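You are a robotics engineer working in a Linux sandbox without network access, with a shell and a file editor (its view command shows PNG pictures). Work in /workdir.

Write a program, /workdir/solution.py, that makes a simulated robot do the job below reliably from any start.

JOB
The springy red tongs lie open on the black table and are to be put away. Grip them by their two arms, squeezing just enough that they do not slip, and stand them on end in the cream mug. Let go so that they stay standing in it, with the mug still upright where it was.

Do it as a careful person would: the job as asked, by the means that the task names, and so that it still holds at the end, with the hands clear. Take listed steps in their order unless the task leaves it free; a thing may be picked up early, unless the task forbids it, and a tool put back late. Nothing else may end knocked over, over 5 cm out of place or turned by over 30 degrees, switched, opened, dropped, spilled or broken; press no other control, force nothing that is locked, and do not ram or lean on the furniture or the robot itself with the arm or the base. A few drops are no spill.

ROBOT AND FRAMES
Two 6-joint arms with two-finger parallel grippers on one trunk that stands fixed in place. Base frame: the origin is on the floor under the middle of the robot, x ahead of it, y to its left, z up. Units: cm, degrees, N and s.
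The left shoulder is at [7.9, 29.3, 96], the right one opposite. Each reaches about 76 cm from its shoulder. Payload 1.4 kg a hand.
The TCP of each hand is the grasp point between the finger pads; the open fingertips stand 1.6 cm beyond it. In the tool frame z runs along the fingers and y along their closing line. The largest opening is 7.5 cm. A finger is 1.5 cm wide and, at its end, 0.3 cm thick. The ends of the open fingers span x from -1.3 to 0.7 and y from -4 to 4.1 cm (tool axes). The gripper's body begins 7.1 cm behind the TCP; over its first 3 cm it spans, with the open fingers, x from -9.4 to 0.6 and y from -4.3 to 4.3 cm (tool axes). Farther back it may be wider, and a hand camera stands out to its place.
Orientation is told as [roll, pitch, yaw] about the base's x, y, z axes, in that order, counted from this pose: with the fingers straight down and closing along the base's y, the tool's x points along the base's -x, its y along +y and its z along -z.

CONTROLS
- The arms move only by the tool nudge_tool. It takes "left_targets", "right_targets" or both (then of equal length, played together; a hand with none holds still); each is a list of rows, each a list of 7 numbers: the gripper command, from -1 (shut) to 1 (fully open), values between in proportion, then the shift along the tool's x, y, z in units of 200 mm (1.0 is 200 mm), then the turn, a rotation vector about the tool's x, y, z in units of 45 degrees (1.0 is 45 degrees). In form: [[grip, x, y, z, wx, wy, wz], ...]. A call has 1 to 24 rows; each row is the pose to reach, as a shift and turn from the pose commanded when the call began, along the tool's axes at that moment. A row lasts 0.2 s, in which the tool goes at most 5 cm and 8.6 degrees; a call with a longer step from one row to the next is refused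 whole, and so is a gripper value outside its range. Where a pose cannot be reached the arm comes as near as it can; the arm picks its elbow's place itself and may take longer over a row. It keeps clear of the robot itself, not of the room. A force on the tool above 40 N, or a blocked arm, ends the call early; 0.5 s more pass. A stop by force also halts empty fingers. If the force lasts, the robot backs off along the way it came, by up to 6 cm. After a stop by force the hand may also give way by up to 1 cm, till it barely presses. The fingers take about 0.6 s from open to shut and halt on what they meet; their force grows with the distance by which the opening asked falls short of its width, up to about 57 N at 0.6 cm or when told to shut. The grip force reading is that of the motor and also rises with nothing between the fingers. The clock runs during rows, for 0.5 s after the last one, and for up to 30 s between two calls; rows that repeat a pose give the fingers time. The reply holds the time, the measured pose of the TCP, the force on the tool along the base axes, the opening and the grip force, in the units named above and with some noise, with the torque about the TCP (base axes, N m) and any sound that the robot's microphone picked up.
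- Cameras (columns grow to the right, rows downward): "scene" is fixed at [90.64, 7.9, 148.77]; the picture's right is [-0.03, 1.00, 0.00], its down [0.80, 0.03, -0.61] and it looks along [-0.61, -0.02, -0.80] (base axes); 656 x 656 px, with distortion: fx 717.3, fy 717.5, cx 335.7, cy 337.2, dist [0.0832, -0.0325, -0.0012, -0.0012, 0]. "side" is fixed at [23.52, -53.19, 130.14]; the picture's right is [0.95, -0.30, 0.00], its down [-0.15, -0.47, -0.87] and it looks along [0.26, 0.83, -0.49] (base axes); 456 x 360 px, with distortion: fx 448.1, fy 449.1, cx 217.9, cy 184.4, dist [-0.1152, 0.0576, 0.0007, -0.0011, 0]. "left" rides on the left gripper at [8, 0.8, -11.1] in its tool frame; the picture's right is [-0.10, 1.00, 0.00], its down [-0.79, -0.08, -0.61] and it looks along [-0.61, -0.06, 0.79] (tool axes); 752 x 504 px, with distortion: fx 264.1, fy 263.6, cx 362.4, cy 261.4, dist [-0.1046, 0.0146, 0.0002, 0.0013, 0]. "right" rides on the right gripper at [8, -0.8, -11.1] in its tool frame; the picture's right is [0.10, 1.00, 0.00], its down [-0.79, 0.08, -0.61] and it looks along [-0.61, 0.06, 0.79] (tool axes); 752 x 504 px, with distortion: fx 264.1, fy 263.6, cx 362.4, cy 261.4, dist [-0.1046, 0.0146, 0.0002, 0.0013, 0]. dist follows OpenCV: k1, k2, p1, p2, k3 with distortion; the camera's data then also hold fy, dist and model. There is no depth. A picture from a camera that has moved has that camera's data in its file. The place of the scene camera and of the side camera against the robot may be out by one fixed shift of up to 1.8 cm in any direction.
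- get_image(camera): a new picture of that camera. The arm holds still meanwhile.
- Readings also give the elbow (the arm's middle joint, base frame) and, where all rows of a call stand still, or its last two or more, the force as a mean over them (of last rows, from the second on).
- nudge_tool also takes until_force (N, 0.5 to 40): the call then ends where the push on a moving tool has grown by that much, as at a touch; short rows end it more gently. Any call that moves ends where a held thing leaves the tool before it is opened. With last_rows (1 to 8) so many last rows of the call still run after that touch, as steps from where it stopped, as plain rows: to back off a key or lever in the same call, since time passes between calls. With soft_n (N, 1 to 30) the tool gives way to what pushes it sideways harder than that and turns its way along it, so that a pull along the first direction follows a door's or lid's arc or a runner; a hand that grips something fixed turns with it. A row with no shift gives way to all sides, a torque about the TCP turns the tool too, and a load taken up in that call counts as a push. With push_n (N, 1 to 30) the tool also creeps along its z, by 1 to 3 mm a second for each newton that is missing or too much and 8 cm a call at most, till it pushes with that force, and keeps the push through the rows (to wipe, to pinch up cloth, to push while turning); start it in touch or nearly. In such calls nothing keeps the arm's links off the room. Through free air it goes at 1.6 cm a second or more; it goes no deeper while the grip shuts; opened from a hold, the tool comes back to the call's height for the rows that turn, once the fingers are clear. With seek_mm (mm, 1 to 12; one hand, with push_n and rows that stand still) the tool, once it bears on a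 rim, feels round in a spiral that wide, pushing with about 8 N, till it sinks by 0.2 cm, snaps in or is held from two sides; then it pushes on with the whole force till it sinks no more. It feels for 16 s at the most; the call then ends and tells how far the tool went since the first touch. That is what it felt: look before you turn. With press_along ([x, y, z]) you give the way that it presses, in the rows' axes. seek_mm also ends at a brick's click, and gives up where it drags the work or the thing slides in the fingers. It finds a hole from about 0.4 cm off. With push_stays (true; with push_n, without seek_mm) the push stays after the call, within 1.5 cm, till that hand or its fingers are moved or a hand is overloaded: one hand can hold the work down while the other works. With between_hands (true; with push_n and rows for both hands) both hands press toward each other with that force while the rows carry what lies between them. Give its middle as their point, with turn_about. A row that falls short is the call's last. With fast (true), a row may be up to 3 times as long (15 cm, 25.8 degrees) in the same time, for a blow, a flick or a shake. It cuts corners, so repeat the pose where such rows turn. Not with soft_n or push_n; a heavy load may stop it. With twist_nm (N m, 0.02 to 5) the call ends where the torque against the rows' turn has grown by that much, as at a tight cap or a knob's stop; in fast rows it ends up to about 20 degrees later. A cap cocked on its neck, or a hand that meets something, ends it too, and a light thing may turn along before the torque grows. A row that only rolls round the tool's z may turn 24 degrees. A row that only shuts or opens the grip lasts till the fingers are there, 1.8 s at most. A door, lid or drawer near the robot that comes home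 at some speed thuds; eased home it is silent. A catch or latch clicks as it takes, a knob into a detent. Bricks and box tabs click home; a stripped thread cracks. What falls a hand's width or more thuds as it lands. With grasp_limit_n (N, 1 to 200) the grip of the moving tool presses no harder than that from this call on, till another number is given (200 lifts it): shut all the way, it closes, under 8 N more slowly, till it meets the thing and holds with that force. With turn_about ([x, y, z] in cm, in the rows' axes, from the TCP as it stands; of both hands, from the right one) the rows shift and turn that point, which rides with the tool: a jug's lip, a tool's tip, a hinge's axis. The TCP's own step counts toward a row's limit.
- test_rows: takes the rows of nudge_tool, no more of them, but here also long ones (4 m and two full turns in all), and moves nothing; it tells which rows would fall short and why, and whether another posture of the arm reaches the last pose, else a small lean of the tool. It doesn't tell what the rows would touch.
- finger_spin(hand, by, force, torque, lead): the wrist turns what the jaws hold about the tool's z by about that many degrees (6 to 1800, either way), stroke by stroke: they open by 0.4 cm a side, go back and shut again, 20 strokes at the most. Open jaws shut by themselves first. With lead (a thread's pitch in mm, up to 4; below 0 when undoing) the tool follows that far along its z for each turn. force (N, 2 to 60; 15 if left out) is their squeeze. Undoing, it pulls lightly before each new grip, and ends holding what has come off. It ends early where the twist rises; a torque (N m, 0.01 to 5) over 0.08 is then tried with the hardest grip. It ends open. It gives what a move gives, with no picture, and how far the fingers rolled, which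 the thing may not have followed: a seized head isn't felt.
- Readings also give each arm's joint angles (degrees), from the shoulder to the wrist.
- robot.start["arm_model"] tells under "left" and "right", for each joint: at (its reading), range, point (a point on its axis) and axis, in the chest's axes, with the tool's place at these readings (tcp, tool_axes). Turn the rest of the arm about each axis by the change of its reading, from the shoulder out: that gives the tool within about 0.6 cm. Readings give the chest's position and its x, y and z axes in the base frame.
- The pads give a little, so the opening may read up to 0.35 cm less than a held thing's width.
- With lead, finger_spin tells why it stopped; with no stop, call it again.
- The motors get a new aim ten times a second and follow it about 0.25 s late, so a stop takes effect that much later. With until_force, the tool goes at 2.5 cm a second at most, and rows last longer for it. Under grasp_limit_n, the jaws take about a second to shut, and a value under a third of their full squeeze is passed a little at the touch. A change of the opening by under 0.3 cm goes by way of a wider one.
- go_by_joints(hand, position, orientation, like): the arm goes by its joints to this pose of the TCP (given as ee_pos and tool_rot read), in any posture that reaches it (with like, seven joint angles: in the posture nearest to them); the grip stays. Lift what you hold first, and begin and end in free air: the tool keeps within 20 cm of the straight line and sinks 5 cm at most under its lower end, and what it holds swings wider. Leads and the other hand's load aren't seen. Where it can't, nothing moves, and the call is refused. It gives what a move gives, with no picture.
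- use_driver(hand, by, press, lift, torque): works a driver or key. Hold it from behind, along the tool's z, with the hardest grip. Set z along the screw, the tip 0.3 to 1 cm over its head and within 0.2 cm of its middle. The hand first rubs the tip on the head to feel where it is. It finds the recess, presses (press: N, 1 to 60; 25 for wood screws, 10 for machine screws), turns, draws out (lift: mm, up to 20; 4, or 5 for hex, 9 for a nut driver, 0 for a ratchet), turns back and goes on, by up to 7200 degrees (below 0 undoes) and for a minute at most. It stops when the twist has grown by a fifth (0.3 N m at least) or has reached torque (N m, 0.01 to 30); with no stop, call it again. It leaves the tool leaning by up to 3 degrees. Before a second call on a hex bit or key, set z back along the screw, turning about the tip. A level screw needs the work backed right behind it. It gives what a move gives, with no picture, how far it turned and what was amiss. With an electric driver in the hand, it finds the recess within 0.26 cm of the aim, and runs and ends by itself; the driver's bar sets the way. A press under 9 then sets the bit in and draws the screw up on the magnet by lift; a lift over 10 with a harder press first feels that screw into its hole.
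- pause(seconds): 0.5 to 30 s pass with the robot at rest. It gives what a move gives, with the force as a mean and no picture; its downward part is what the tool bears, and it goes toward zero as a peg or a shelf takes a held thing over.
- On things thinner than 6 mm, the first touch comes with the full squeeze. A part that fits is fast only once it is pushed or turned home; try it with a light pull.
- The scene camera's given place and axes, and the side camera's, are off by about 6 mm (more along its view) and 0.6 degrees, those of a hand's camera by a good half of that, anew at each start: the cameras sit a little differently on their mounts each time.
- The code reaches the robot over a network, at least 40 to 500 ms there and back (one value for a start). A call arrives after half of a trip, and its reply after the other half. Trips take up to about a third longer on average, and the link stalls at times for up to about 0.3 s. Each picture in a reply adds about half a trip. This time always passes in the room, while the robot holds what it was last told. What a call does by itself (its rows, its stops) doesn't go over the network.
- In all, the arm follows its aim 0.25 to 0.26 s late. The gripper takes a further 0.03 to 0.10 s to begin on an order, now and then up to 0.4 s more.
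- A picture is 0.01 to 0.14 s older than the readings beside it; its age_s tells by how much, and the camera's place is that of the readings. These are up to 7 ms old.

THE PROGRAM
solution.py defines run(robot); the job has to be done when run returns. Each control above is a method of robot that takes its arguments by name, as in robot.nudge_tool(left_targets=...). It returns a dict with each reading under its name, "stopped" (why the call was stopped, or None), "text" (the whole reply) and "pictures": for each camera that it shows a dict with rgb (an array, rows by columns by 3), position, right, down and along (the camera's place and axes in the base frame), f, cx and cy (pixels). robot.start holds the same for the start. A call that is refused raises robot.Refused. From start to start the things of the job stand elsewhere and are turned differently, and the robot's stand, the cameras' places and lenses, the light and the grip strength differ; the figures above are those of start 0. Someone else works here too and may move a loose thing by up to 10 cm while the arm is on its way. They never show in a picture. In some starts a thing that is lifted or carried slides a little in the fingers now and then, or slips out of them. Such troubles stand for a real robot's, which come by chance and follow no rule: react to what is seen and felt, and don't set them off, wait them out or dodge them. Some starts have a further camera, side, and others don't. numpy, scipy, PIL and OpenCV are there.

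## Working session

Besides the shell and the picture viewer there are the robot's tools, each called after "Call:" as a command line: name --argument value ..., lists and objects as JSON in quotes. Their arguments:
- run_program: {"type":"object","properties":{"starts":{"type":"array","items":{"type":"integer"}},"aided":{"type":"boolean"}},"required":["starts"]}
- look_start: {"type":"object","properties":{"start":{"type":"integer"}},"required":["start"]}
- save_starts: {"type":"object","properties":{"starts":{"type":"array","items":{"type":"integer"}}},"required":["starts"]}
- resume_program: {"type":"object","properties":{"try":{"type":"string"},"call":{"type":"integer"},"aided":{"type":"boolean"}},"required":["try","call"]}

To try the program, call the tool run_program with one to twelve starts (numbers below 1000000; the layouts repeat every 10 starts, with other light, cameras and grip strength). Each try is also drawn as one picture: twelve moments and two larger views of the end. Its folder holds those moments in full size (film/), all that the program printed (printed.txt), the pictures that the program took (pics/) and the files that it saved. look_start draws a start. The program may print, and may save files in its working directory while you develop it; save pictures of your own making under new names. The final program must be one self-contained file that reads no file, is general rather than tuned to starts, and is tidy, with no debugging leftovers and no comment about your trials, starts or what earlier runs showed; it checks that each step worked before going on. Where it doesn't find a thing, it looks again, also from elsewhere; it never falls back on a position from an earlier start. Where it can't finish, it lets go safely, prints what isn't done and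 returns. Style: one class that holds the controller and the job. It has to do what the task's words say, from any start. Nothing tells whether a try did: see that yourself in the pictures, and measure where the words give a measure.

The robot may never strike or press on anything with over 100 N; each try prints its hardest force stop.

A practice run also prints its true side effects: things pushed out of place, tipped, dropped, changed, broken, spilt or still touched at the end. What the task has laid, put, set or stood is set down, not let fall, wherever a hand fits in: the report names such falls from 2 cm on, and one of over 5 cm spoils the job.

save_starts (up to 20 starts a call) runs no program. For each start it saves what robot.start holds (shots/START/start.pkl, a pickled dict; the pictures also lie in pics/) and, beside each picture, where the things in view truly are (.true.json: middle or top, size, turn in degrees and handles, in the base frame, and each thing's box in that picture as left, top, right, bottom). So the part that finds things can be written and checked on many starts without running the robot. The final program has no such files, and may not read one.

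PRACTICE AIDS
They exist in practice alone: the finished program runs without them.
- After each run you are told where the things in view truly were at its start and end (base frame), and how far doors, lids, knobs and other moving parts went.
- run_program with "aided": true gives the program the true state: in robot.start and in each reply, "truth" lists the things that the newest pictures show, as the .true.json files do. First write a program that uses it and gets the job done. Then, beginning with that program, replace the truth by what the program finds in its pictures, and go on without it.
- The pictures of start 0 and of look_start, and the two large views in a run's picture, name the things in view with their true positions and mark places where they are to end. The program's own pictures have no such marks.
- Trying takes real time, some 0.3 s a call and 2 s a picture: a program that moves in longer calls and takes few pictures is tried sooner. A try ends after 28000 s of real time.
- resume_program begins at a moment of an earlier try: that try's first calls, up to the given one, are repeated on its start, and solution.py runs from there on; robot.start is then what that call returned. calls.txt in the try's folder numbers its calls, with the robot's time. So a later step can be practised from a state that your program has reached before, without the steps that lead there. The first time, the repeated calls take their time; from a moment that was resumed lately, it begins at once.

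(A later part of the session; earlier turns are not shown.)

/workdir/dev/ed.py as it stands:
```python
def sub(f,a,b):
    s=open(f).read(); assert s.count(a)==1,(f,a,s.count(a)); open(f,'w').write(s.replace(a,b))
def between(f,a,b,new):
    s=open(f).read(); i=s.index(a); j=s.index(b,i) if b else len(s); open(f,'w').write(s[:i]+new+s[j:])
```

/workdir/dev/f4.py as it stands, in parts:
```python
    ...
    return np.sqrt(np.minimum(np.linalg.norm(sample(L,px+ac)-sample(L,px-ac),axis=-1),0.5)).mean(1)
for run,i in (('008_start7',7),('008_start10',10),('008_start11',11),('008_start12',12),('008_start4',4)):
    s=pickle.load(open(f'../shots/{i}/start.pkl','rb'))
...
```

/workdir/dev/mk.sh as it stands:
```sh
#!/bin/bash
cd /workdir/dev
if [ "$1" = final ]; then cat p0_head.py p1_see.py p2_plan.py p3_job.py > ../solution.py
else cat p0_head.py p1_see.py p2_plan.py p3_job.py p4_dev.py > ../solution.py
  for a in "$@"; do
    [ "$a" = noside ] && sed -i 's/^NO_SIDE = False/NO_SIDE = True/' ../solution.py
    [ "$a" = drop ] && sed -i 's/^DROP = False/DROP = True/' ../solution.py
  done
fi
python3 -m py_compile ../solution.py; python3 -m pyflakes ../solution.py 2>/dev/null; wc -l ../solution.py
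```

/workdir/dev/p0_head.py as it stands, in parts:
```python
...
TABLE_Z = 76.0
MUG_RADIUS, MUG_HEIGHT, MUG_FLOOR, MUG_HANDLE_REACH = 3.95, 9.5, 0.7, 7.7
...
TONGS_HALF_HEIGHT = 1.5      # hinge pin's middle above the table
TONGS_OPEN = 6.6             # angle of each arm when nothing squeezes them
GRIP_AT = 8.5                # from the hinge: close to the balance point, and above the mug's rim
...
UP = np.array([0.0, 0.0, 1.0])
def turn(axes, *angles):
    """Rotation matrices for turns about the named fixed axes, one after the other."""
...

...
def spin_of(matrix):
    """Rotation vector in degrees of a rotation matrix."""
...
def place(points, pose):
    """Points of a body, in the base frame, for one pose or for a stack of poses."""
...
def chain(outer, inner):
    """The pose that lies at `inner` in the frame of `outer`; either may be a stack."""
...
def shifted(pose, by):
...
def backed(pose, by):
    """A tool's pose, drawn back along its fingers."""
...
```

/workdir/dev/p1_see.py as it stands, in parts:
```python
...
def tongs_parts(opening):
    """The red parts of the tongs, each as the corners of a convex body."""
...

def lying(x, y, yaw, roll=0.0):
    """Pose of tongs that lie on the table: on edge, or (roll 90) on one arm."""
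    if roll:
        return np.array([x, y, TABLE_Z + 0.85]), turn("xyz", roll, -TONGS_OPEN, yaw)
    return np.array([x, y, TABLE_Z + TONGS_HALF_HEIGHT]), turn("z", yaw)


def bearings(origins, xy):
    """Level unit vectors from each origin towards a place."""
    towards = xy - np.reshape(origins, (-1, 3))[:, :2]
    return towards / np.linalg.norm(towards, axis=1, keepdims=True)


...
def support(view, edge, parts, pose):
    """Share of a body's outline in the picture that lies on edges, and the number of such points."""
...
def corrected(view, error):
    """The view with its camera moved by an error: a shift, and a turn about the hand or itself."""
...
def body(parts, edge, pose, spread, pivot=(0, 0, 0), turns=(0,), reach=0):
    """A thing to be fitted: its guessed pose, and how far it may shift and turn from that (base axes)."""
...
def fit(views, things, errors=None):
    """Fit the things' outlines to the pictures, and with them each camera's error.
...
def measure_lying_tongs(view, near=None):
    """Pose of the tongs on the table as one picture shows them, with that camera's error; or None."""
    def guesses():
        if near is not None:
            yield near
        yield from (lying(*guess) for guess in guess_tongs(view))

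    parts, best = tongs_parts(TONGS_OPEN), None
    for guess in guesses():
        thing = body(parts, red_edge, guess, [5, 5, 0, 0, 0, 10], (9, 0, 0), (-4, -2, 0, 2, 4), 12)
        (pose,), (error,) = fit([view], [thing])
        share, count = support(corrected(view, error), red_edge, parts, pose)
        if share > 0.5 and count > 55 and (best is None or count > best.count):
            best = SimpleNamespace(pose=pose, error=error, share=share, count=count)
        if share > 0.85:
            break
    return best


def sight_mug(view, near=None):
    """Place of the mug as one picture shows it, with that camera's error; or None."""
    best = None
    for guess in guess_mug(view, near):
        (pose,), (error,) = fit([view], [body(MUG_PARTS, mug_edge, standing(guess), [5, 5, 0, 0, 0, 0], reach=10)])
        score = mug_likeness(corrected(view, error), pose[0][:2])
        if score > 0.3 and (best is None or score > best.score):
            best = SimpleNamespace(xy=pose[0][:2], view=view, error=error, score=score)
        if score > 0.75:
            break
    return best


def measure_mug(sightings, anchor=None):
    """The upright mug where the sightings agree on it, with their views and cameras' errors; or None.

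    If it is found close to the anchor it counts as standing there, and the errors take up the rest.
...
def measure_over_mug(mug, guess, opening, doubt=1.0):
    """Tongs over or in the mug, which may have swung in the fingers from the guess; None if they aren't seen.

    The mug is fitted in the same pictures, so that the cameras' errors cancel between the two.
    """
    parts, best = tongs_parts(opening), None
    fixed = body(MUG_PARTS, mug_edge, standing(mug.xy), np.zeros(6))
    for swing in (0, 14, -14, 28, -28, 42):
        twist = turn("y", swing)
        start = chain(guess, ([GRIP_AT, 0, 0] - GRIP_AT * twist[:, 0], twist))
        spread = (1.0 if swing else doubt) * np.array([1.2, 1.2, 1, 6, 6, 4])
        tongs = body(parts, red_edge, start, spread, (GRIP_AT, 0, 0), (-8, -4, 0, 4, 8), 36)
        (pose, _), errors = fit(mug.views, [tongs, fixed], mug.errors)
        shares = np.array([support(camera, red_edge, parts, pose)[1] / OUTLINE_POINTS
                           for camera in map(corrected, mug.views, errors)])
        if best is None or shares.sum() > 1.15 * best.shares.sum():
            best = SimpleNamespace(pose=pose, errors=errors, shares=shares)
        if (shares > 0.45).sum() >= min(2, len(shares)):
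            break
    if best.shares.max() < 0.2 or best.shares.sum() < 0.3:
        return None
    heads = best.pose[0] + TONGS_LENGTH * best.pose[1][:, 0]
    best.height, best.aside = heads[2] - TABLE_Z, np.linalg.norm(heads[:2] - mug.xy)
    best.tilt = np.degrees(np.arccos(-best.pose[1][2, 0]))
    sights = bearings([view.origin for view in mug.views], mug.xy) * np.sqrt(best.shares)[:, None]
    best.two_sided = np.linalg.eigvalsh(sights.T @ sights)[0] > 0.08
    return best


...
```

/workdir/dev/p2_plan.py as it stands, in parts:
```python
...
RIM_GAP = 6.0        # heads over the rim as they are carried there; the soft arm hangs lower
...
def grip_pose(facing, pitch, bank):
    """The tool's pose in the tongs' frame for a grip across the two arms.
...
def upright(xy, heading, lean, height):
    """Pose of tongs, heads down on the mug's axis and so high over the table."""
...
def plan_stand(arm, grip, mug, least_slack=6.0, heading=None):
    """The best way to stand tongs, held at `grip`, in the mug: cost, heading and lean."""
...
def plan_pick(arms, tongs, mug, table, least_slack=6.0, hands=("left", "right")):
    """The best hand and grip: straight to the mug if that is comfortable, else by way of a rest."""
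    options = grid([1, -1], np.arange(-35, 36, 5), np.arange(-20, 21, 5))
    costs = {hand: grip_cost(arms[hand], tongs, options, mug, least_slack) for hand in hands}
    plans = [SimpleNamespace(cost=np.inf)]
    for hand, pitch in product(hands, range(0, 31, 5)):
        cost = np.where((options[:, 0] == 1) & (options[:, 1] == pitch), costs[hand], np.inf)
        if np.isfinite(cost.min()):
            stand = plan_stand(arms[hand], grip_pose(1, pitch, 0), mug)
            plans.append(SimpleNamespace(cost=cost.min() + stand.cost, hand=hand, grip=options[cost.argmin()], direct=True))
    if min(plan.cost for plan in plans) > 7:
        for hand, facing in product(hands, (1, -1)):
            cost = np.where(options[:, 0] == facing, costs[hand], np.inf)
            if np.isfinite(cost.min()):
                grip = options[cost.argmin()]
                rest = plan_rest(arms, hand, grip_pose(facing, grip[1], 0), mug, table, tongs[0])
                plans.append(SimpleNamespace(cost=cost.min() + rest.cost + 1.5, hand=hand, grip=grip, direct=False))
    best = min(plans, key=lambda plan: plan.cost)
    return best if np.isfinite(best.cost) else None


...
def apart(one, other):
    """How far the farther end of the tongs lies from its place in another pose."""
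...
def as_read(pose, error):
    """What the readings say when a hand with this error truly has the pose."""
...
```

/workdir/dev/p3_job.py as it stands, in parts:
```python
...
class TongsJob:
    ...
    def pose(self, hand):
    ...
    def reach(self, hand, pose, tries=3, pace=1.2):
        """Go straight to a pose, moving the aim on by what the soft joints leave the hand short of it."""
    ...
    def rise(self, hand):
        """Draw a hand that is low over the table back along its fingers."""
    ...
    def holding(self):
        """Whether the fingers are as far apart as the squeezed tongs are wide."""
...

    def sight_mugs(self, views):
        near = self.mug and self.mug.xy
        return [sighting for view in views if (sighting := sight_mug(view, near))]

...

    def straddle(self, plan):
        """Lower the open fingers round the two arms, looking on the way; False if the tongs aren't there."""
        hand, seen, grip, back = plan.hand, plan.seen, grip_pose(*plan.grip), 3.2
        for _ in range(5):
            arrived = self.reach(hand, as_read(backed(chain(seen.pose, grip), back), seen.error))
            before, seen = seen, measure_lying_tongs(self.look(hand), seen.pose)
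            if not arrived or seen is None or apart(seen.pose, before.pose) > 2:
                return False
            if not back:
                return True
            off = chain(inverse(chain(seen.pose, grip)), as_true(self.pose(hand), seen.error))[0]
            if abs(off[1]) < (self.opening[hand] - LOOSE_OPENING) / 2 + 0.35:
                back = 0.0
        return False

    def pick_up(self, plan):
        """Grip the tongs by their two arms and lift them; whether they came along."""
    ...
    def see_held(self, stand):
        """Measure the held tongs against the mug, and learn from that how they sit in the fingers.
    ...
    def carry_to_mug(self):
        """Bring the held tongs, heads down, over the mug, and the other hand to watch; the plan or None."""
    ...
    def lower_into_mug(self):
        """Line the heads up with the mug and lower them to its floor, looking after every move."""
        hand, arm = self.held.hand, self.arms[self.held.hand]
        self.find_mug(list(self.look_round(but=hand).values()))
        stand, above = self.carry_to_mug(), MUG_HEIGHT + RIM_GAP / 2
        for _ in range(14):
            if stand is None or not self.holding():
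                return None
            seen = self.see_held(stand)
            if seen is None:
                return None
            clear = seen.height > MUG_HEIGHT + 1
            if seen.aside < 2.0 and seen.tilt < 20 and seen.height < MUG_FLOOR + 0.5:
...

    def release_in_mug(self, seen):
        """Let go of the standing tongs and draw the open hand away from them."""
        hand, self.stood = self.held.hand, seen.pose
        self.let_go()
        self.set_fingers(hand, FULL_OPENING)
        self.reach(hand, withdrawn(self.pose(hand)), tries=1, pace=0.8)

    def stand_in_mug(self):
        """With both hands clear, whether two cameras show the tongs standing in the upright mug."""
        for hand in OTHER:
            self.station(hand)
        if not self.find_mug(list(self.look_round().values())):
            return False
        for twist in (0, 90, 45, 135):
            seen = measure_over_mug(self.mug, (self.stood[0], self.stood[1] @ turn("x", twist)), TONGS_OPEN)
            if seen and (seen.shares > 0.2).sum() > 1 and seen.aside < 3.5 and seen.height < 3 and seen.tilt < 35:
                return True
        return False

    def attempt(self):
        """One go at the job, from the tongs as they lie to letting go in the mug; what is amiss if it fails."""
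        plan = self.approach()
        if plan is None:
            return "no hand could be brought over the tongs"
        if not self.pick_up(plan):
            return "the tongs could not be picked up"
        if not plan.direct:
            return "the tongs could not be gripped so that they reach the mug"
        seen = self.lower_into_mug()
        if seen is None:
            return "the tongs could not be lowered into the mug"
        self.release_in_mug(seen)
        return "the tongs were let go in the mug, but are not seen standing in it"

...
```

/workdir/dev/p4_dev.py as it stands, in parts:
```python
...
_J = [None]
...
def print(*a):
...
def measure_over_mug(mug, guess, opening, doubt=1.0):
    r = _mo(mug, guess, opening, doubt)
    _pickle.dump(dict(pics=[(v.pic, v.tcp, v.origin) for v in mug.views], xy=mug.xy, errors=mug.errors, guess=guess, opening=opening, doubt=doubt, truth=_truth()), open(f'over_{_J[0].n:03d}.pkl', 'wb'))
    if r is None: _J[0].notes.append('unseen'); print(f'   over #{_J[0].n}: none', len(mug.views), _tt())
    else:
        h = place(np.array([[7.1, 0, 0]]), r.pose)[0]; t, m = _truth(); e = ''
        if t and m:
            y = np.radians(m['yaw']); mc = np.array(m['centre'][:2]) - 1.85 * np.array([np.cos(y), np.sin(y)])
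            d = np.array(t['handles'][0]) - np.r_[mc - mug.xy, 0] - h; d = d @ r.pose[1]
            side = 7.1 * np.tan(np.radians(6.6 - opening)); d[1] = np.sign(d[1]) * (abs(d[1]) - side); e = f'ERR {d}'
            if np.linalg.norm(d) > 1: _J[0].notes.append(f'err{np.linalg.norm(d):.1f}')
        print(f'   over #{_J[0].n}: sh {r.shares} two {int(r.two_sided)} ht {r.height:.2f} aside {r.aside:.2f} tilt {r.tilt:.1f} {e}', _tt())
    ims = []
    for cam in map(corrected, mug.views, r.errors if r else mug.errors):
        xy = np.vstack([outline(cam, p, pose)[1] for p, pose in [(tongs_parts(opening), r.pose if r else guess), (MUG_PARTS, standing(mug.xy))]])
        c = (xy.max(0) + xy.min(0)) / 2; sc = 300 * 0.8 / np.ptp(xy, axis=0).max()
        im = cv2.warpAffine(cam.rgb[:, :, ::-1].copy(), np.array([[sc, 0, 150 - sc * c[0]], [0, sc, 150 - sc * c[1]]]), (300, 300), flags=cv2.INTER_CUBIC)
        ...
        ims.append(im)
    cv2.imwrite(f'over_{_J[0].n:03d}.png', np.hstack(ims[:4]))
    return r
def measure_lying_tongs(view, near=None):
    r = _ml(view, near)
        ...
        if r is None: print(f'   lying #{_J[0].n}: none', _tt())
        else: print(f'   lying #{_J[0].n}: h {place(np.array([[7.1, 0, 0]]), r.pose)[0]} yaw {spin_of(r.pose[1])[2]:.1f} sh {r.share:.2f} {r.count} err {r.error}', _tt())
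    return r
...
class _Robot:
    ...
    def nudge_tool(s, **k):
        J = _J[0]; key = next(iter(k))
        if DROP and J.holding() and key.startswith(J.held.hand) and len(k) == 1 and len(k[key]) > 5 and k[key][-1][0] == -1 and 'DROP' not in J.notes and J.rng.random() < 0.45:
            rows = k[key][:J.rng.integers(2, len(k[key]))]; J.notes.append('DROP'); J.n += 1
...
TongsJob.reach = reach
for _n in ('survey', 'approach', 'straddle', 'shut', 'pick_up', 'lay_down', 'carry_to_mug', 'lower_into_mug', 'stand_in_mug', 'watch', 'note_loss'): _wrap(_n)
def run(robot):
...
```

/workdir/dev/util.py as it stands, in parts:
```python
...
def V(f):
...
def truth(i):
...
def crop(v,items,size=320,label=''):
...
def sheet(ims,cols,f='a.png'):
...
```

View /workdir/runs/013_start43/film.png

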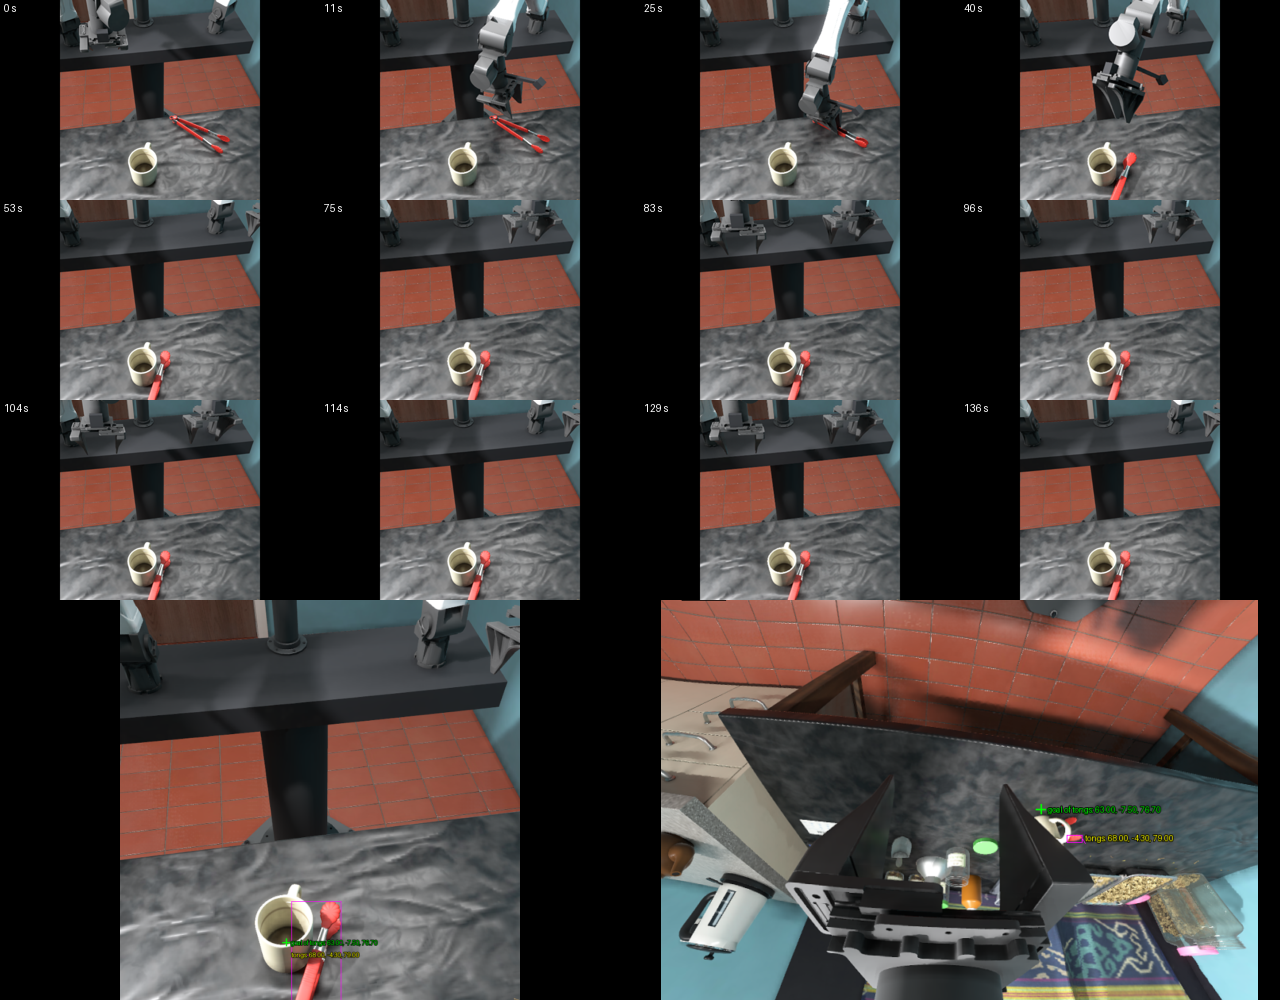

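```bash
cd /workdir/dev && cat > x.py <<'EOF'
from ed import *
f='p1_see.py'
between(f,'def lying(x','def bearings','''def lying_parts(on_one_arm):
    """The open tongs' parts as they lie on edge, or tipped onto one arm at the same place."""
    tipped = np.array([0, 0, 0.85 - TONGS_HALF_HEIGHT]), turn("xy", 90, -TONGS_OPEN)
    return [place(part, tipped) if on_one_arm else part for part in tongs_parts(TONGS_OPEN)]


def lying(x, y, yaw):
    return np.array([x, y, TABLE_Z + TONGS_HALF_HEIGHT]), turn("z", yaw)


''')
between(f,'    parts, best = tongs_parts(TONGS_OPEN), None\n    for guess in guesses()','def sight_mug','''    best = None
    for guess in guesses():
        for on_one_arm, weight, turns in ((False, 1.0, range(-4, 5, 2)), (True, 0.9, range(-9, 10, 3))):
            parts = lying_parts(on_one_arm)
            (pose,), (error,) = fit([view], [body(parts, red_edge, guess, [5, 5, 0, 0, 0, 10], (9, 0, 0), turns, 12)])
            share, count = support(corrected(view, error), red_edge, parts, pose)
            if share > 0.5 and count > 55 and (best is None or weight * share > best.share):
                best = SimpleNamespace(pose=pose, error=error, share=weight * share, count=count, on_one_arm=on_one_arm)
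            if best is not None and best.share > 0.82:
                return best
    return best


''')
sub(f,'''    for swing in (0, 14, -14, 28, -28, 42):
        twist = turn("y", swing)
        start = chain(guess, ([GRIP_AT, 0, 0] - GRIP_AT * twist[:, 0], twist))
        spread = (1.0 if swing else doubt) * np.array''','''    for swing, slide in ((0, 0), (14, 0), (-14, 0), (28, 0), (-28, 0), (0, 4), (0, 8)):
        twist = turn("y", swing)
        start = chain(guess, ([GRIP_AT + slide, 0, 0] - GRIP_AT * twist[:, 0], twist))
        spread = (1.0 if swing or slide else doubt) * np.array''')
sub(f,'which may have swung in the fingers from the guess','which may have swung or slid from the guess')
sub('p2_plan.py','np.arange(-35, 36, 5), np.arange(-20, 21, 5))','np.arange(-45, 46, 5), np.arange(-20, 21, 5))')
f='p3_job.py'
sub(f,'''            if not arrived or seen is None or apart(seen.pose, before.pose) > 2:''','''            if not arrived or seen is None or seen.on_one_arm or apart(seen.pose, before.pose) > 2:''')
sub(f,'''    def straddle(self, plan):''','''    def tip_onto_edge(self, plan):
        """Push tongs that lie on one arm over with one finger, away from the mug, so that both arms can be gripped."""
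        hand, seen = plan.hand, plan.seen
        along, across, _ = seen.pose[1].T
        across = across * np.copysign(1, across[:2] @ (seen.pose[0][:2] - self.mug.xy))
        tool, gap = backed(chain(seen.pose, grip_pose(*plan.grip)), 1.0), self.opening[hand] / 2 - 0.8
        for sideways, up in ((0, 0), (gap, 0), (gap + 2, 1.2), (gap + 4.5, 1.5)):
            if not self.reach(hand, as_read(shifted(tool, 2 * along + sideways * across + up * UP), seen.error)):
                break
        self.rise(hand)

    def straddle(self, plan):''')
sub(f,'''        if not self.pick_up(plan):''','''        if plan.seen.on_one_arm:
            self.tip_onto_edge(plan)
            return "the tongs lie on one arm, where they can't be gripped by both"
        if not self.pick_up(plan):''')
between(f,'        stand, above = self.carry_to_mug()','    def release_in_mug','''        stand, above, touches = self.carry_to_mug(), MUG_HEIGHT + RIM_GAP / 2, 0
        for _ in range(14):
            seen = self.see_held(stand) if stand is not None and self.holding() else None
            if seen is None:
                return None
            if seen.aside < 2.0 and seen.tilt < 20 and seen.height < MUG_FLOOR + min(0.5 * touches, 1.5):
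                return seen
            clear = seen.height > MUG_HEIGHT + 1
            if clear and np.linalg.norm(self.mug.xy - stand.xy) > 3:
                stand = self.carry_to_mug()
                continue
            aim = plan_stand(arm, self.held.grip, self.mug, 1.0, stand.heading)
            if not np.isfinite(aim.cost):
                return None
            if clear:
                lined_up = seen.aside < 1.0 and seen.tilt < abs(aim.lean) + 6
                goal, touches = upright(self.mug.xy, aim.heading, aim.lean, 3.0 if lined_up else above), 0
                self.held.in_mug = lined_up
            elif seen.aside > 2.6:
                goal = shifted(seen.pose, (above - seen.height) * UP)
            else:
                goal, touches = upright(self.mug.xy, aim.heading, aim.lean, MUG_FLOOR + 0.1), touches + 1
            stand.fixed = self.reach(hand, chain(goal, self.held.grip), tries=1 if touches else 3)
        return None

''')
sub(f,'''            if seen and (seen.shares > 0.2).sum() > 1 and seen.aside < 3.5 and seen.height < 3 and seen.tilt < 35:''','''            if (seen and (seen.shares > 0.25).sum() > 1 and seen.aside < 3.5 and seen.tilt < 35
                    and abs(seen.height - MUG_FLOOR) < 1.2):''')
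f='p4_dev.py'
sub(f,"sh {r.share:.2f} {r.count} err","one {int(r.on_one_arm)} sh {r.share:.2f} {r.count} err")
sub(f,"'watch', 'note_loss')","'watch', 'note_loss', 'tip_onto_edge')")
sub(f,"and J.rng.random() < 0.45","and len(k[key]) > 12 and J.rng.random() < 0.8")
sub(f,"if r is None: _J[0].notes.append('unseen');","if r is None: _J[0].held and _J[0].notes.append('unseen');")
sub(f,"if np.linalg.norm(d) > 1: _J","if np.linalg.norm(d) > 1 and _J[0].held: _J")
EOF
python3 x.py && ./mk.sh drop && cat > t5.py <<'EOF'
exec(open('util.py').read())
ims=[]
for run in ('013_start43','013_start45','008_start7'):
    fs=sorted(glob.glob(f'../runs/{run}/pics/*.png'))
    for f in fs[-4:]+([x for x in fs if 'left' in x][5:9] if run=='008_start7' else []):
        v=V(f[:-4]); t0=time.time(); r=measure_lying_tongs(v)
        print(f[8:], None if r is None else (r.on_one_arm, round(r.share,2), r.count, place(np.array([[7.1,0,0]]),r.pose)[0], round(spin_of(r.pose[1])[2])), round(time.time()-t0,1))
        if r: ims.append(crop(corrected(v,r.error),[(lying_parts(r.on_one_arm),r.pose)],label=f[8:].replace('pics/','')))
sheet(ims,5)
bad=0
for i in range(20):
    for f in sorted(glob.glob(f'../shots/{i}/pics/*.png')):
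        r=measure_lying_tongs(V(f[:-4])); hg,yaw,_,_=truth(i)
        if r and (r.on_one_arm or np.linalg.norm(r.pose[0][:2]-hg)>3.5): print(f,r.on_one_arm,r.share,r.count,r.pose[0][:2]-hg)
EOF
python3 t5.py
```

```text
1312 ../solution.py
013_start43/pics/114_scene.png None 0.5
013_start43/pics/115_right.png None 0.5
013_start43/pics/116_left.png (True, np.float64(0.77), np.int64(109), array([67.84, -5.44, 77.5 ]), 150) 0.6
013_start43/pics/117_side.png (True, np.float64(0.86), np.int64(116), array([69.75, -5.62, 77.5 ]), 153) 0.3
013_start45/pics/087_scene.png (True, np.float64(0.83), np.int64(105), array([72.43, -0.66, 77.5 ]), -155) 0.3
013_start45/pics/088_right.png (True, np.float64(0.52), np.int64(67), array([71.48, -3.74, 77.5 ]), -159) 0.6
013_start45/pics/089_left.png (True, np.float64(0.77), np.int64(126), array([68.96,  1.12, 77.5 ]), -160) 0.6
013_start45/pics/090_side.png (True, np.float64(0.89), np.int64(125), array([71.85, -1.96, 77.5 ]), -156) 0.3
008_start7/pics/141_scene.png (True, np.float64(0.67), np.int64(80), array([46.1 ,  6.36, 77.5 ]), -173) 0.6
008_start7/pics/142_right.png None 0.5
008_start7/pics/143_left.png (True, np.float64(0.63), np.int64(71), array([46.58,  5.46, 77.5 ]), -174) 0.6
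008_start7/pics/144_side.png (True, np.float64(0.82), np.int64(98), array([45.39,  5.  , 77.5 ]), -173) 0.3
008_start7/pics/024_left.png (False, np.float64(0.97), np.int64(147), array([46.87,  8.16, 77.5 ]), 174) 0.2
008_start7/pics/030_left.png (False, np.float64(0.98), np.int64(144), array([46.65,  7.63, 77.5 ]), 174) 0.2
008_start7/pics/034_left.png None 0.5
008_start7/pics/039_left.png (True, np.float64(0.82), np.int64(97), array([46.32,  6.36, 77.5 ]), -174) 0.3
../shots/13/pics/000_left.png False 0.6896551724137931 80 [-4.67 -1.09]
```

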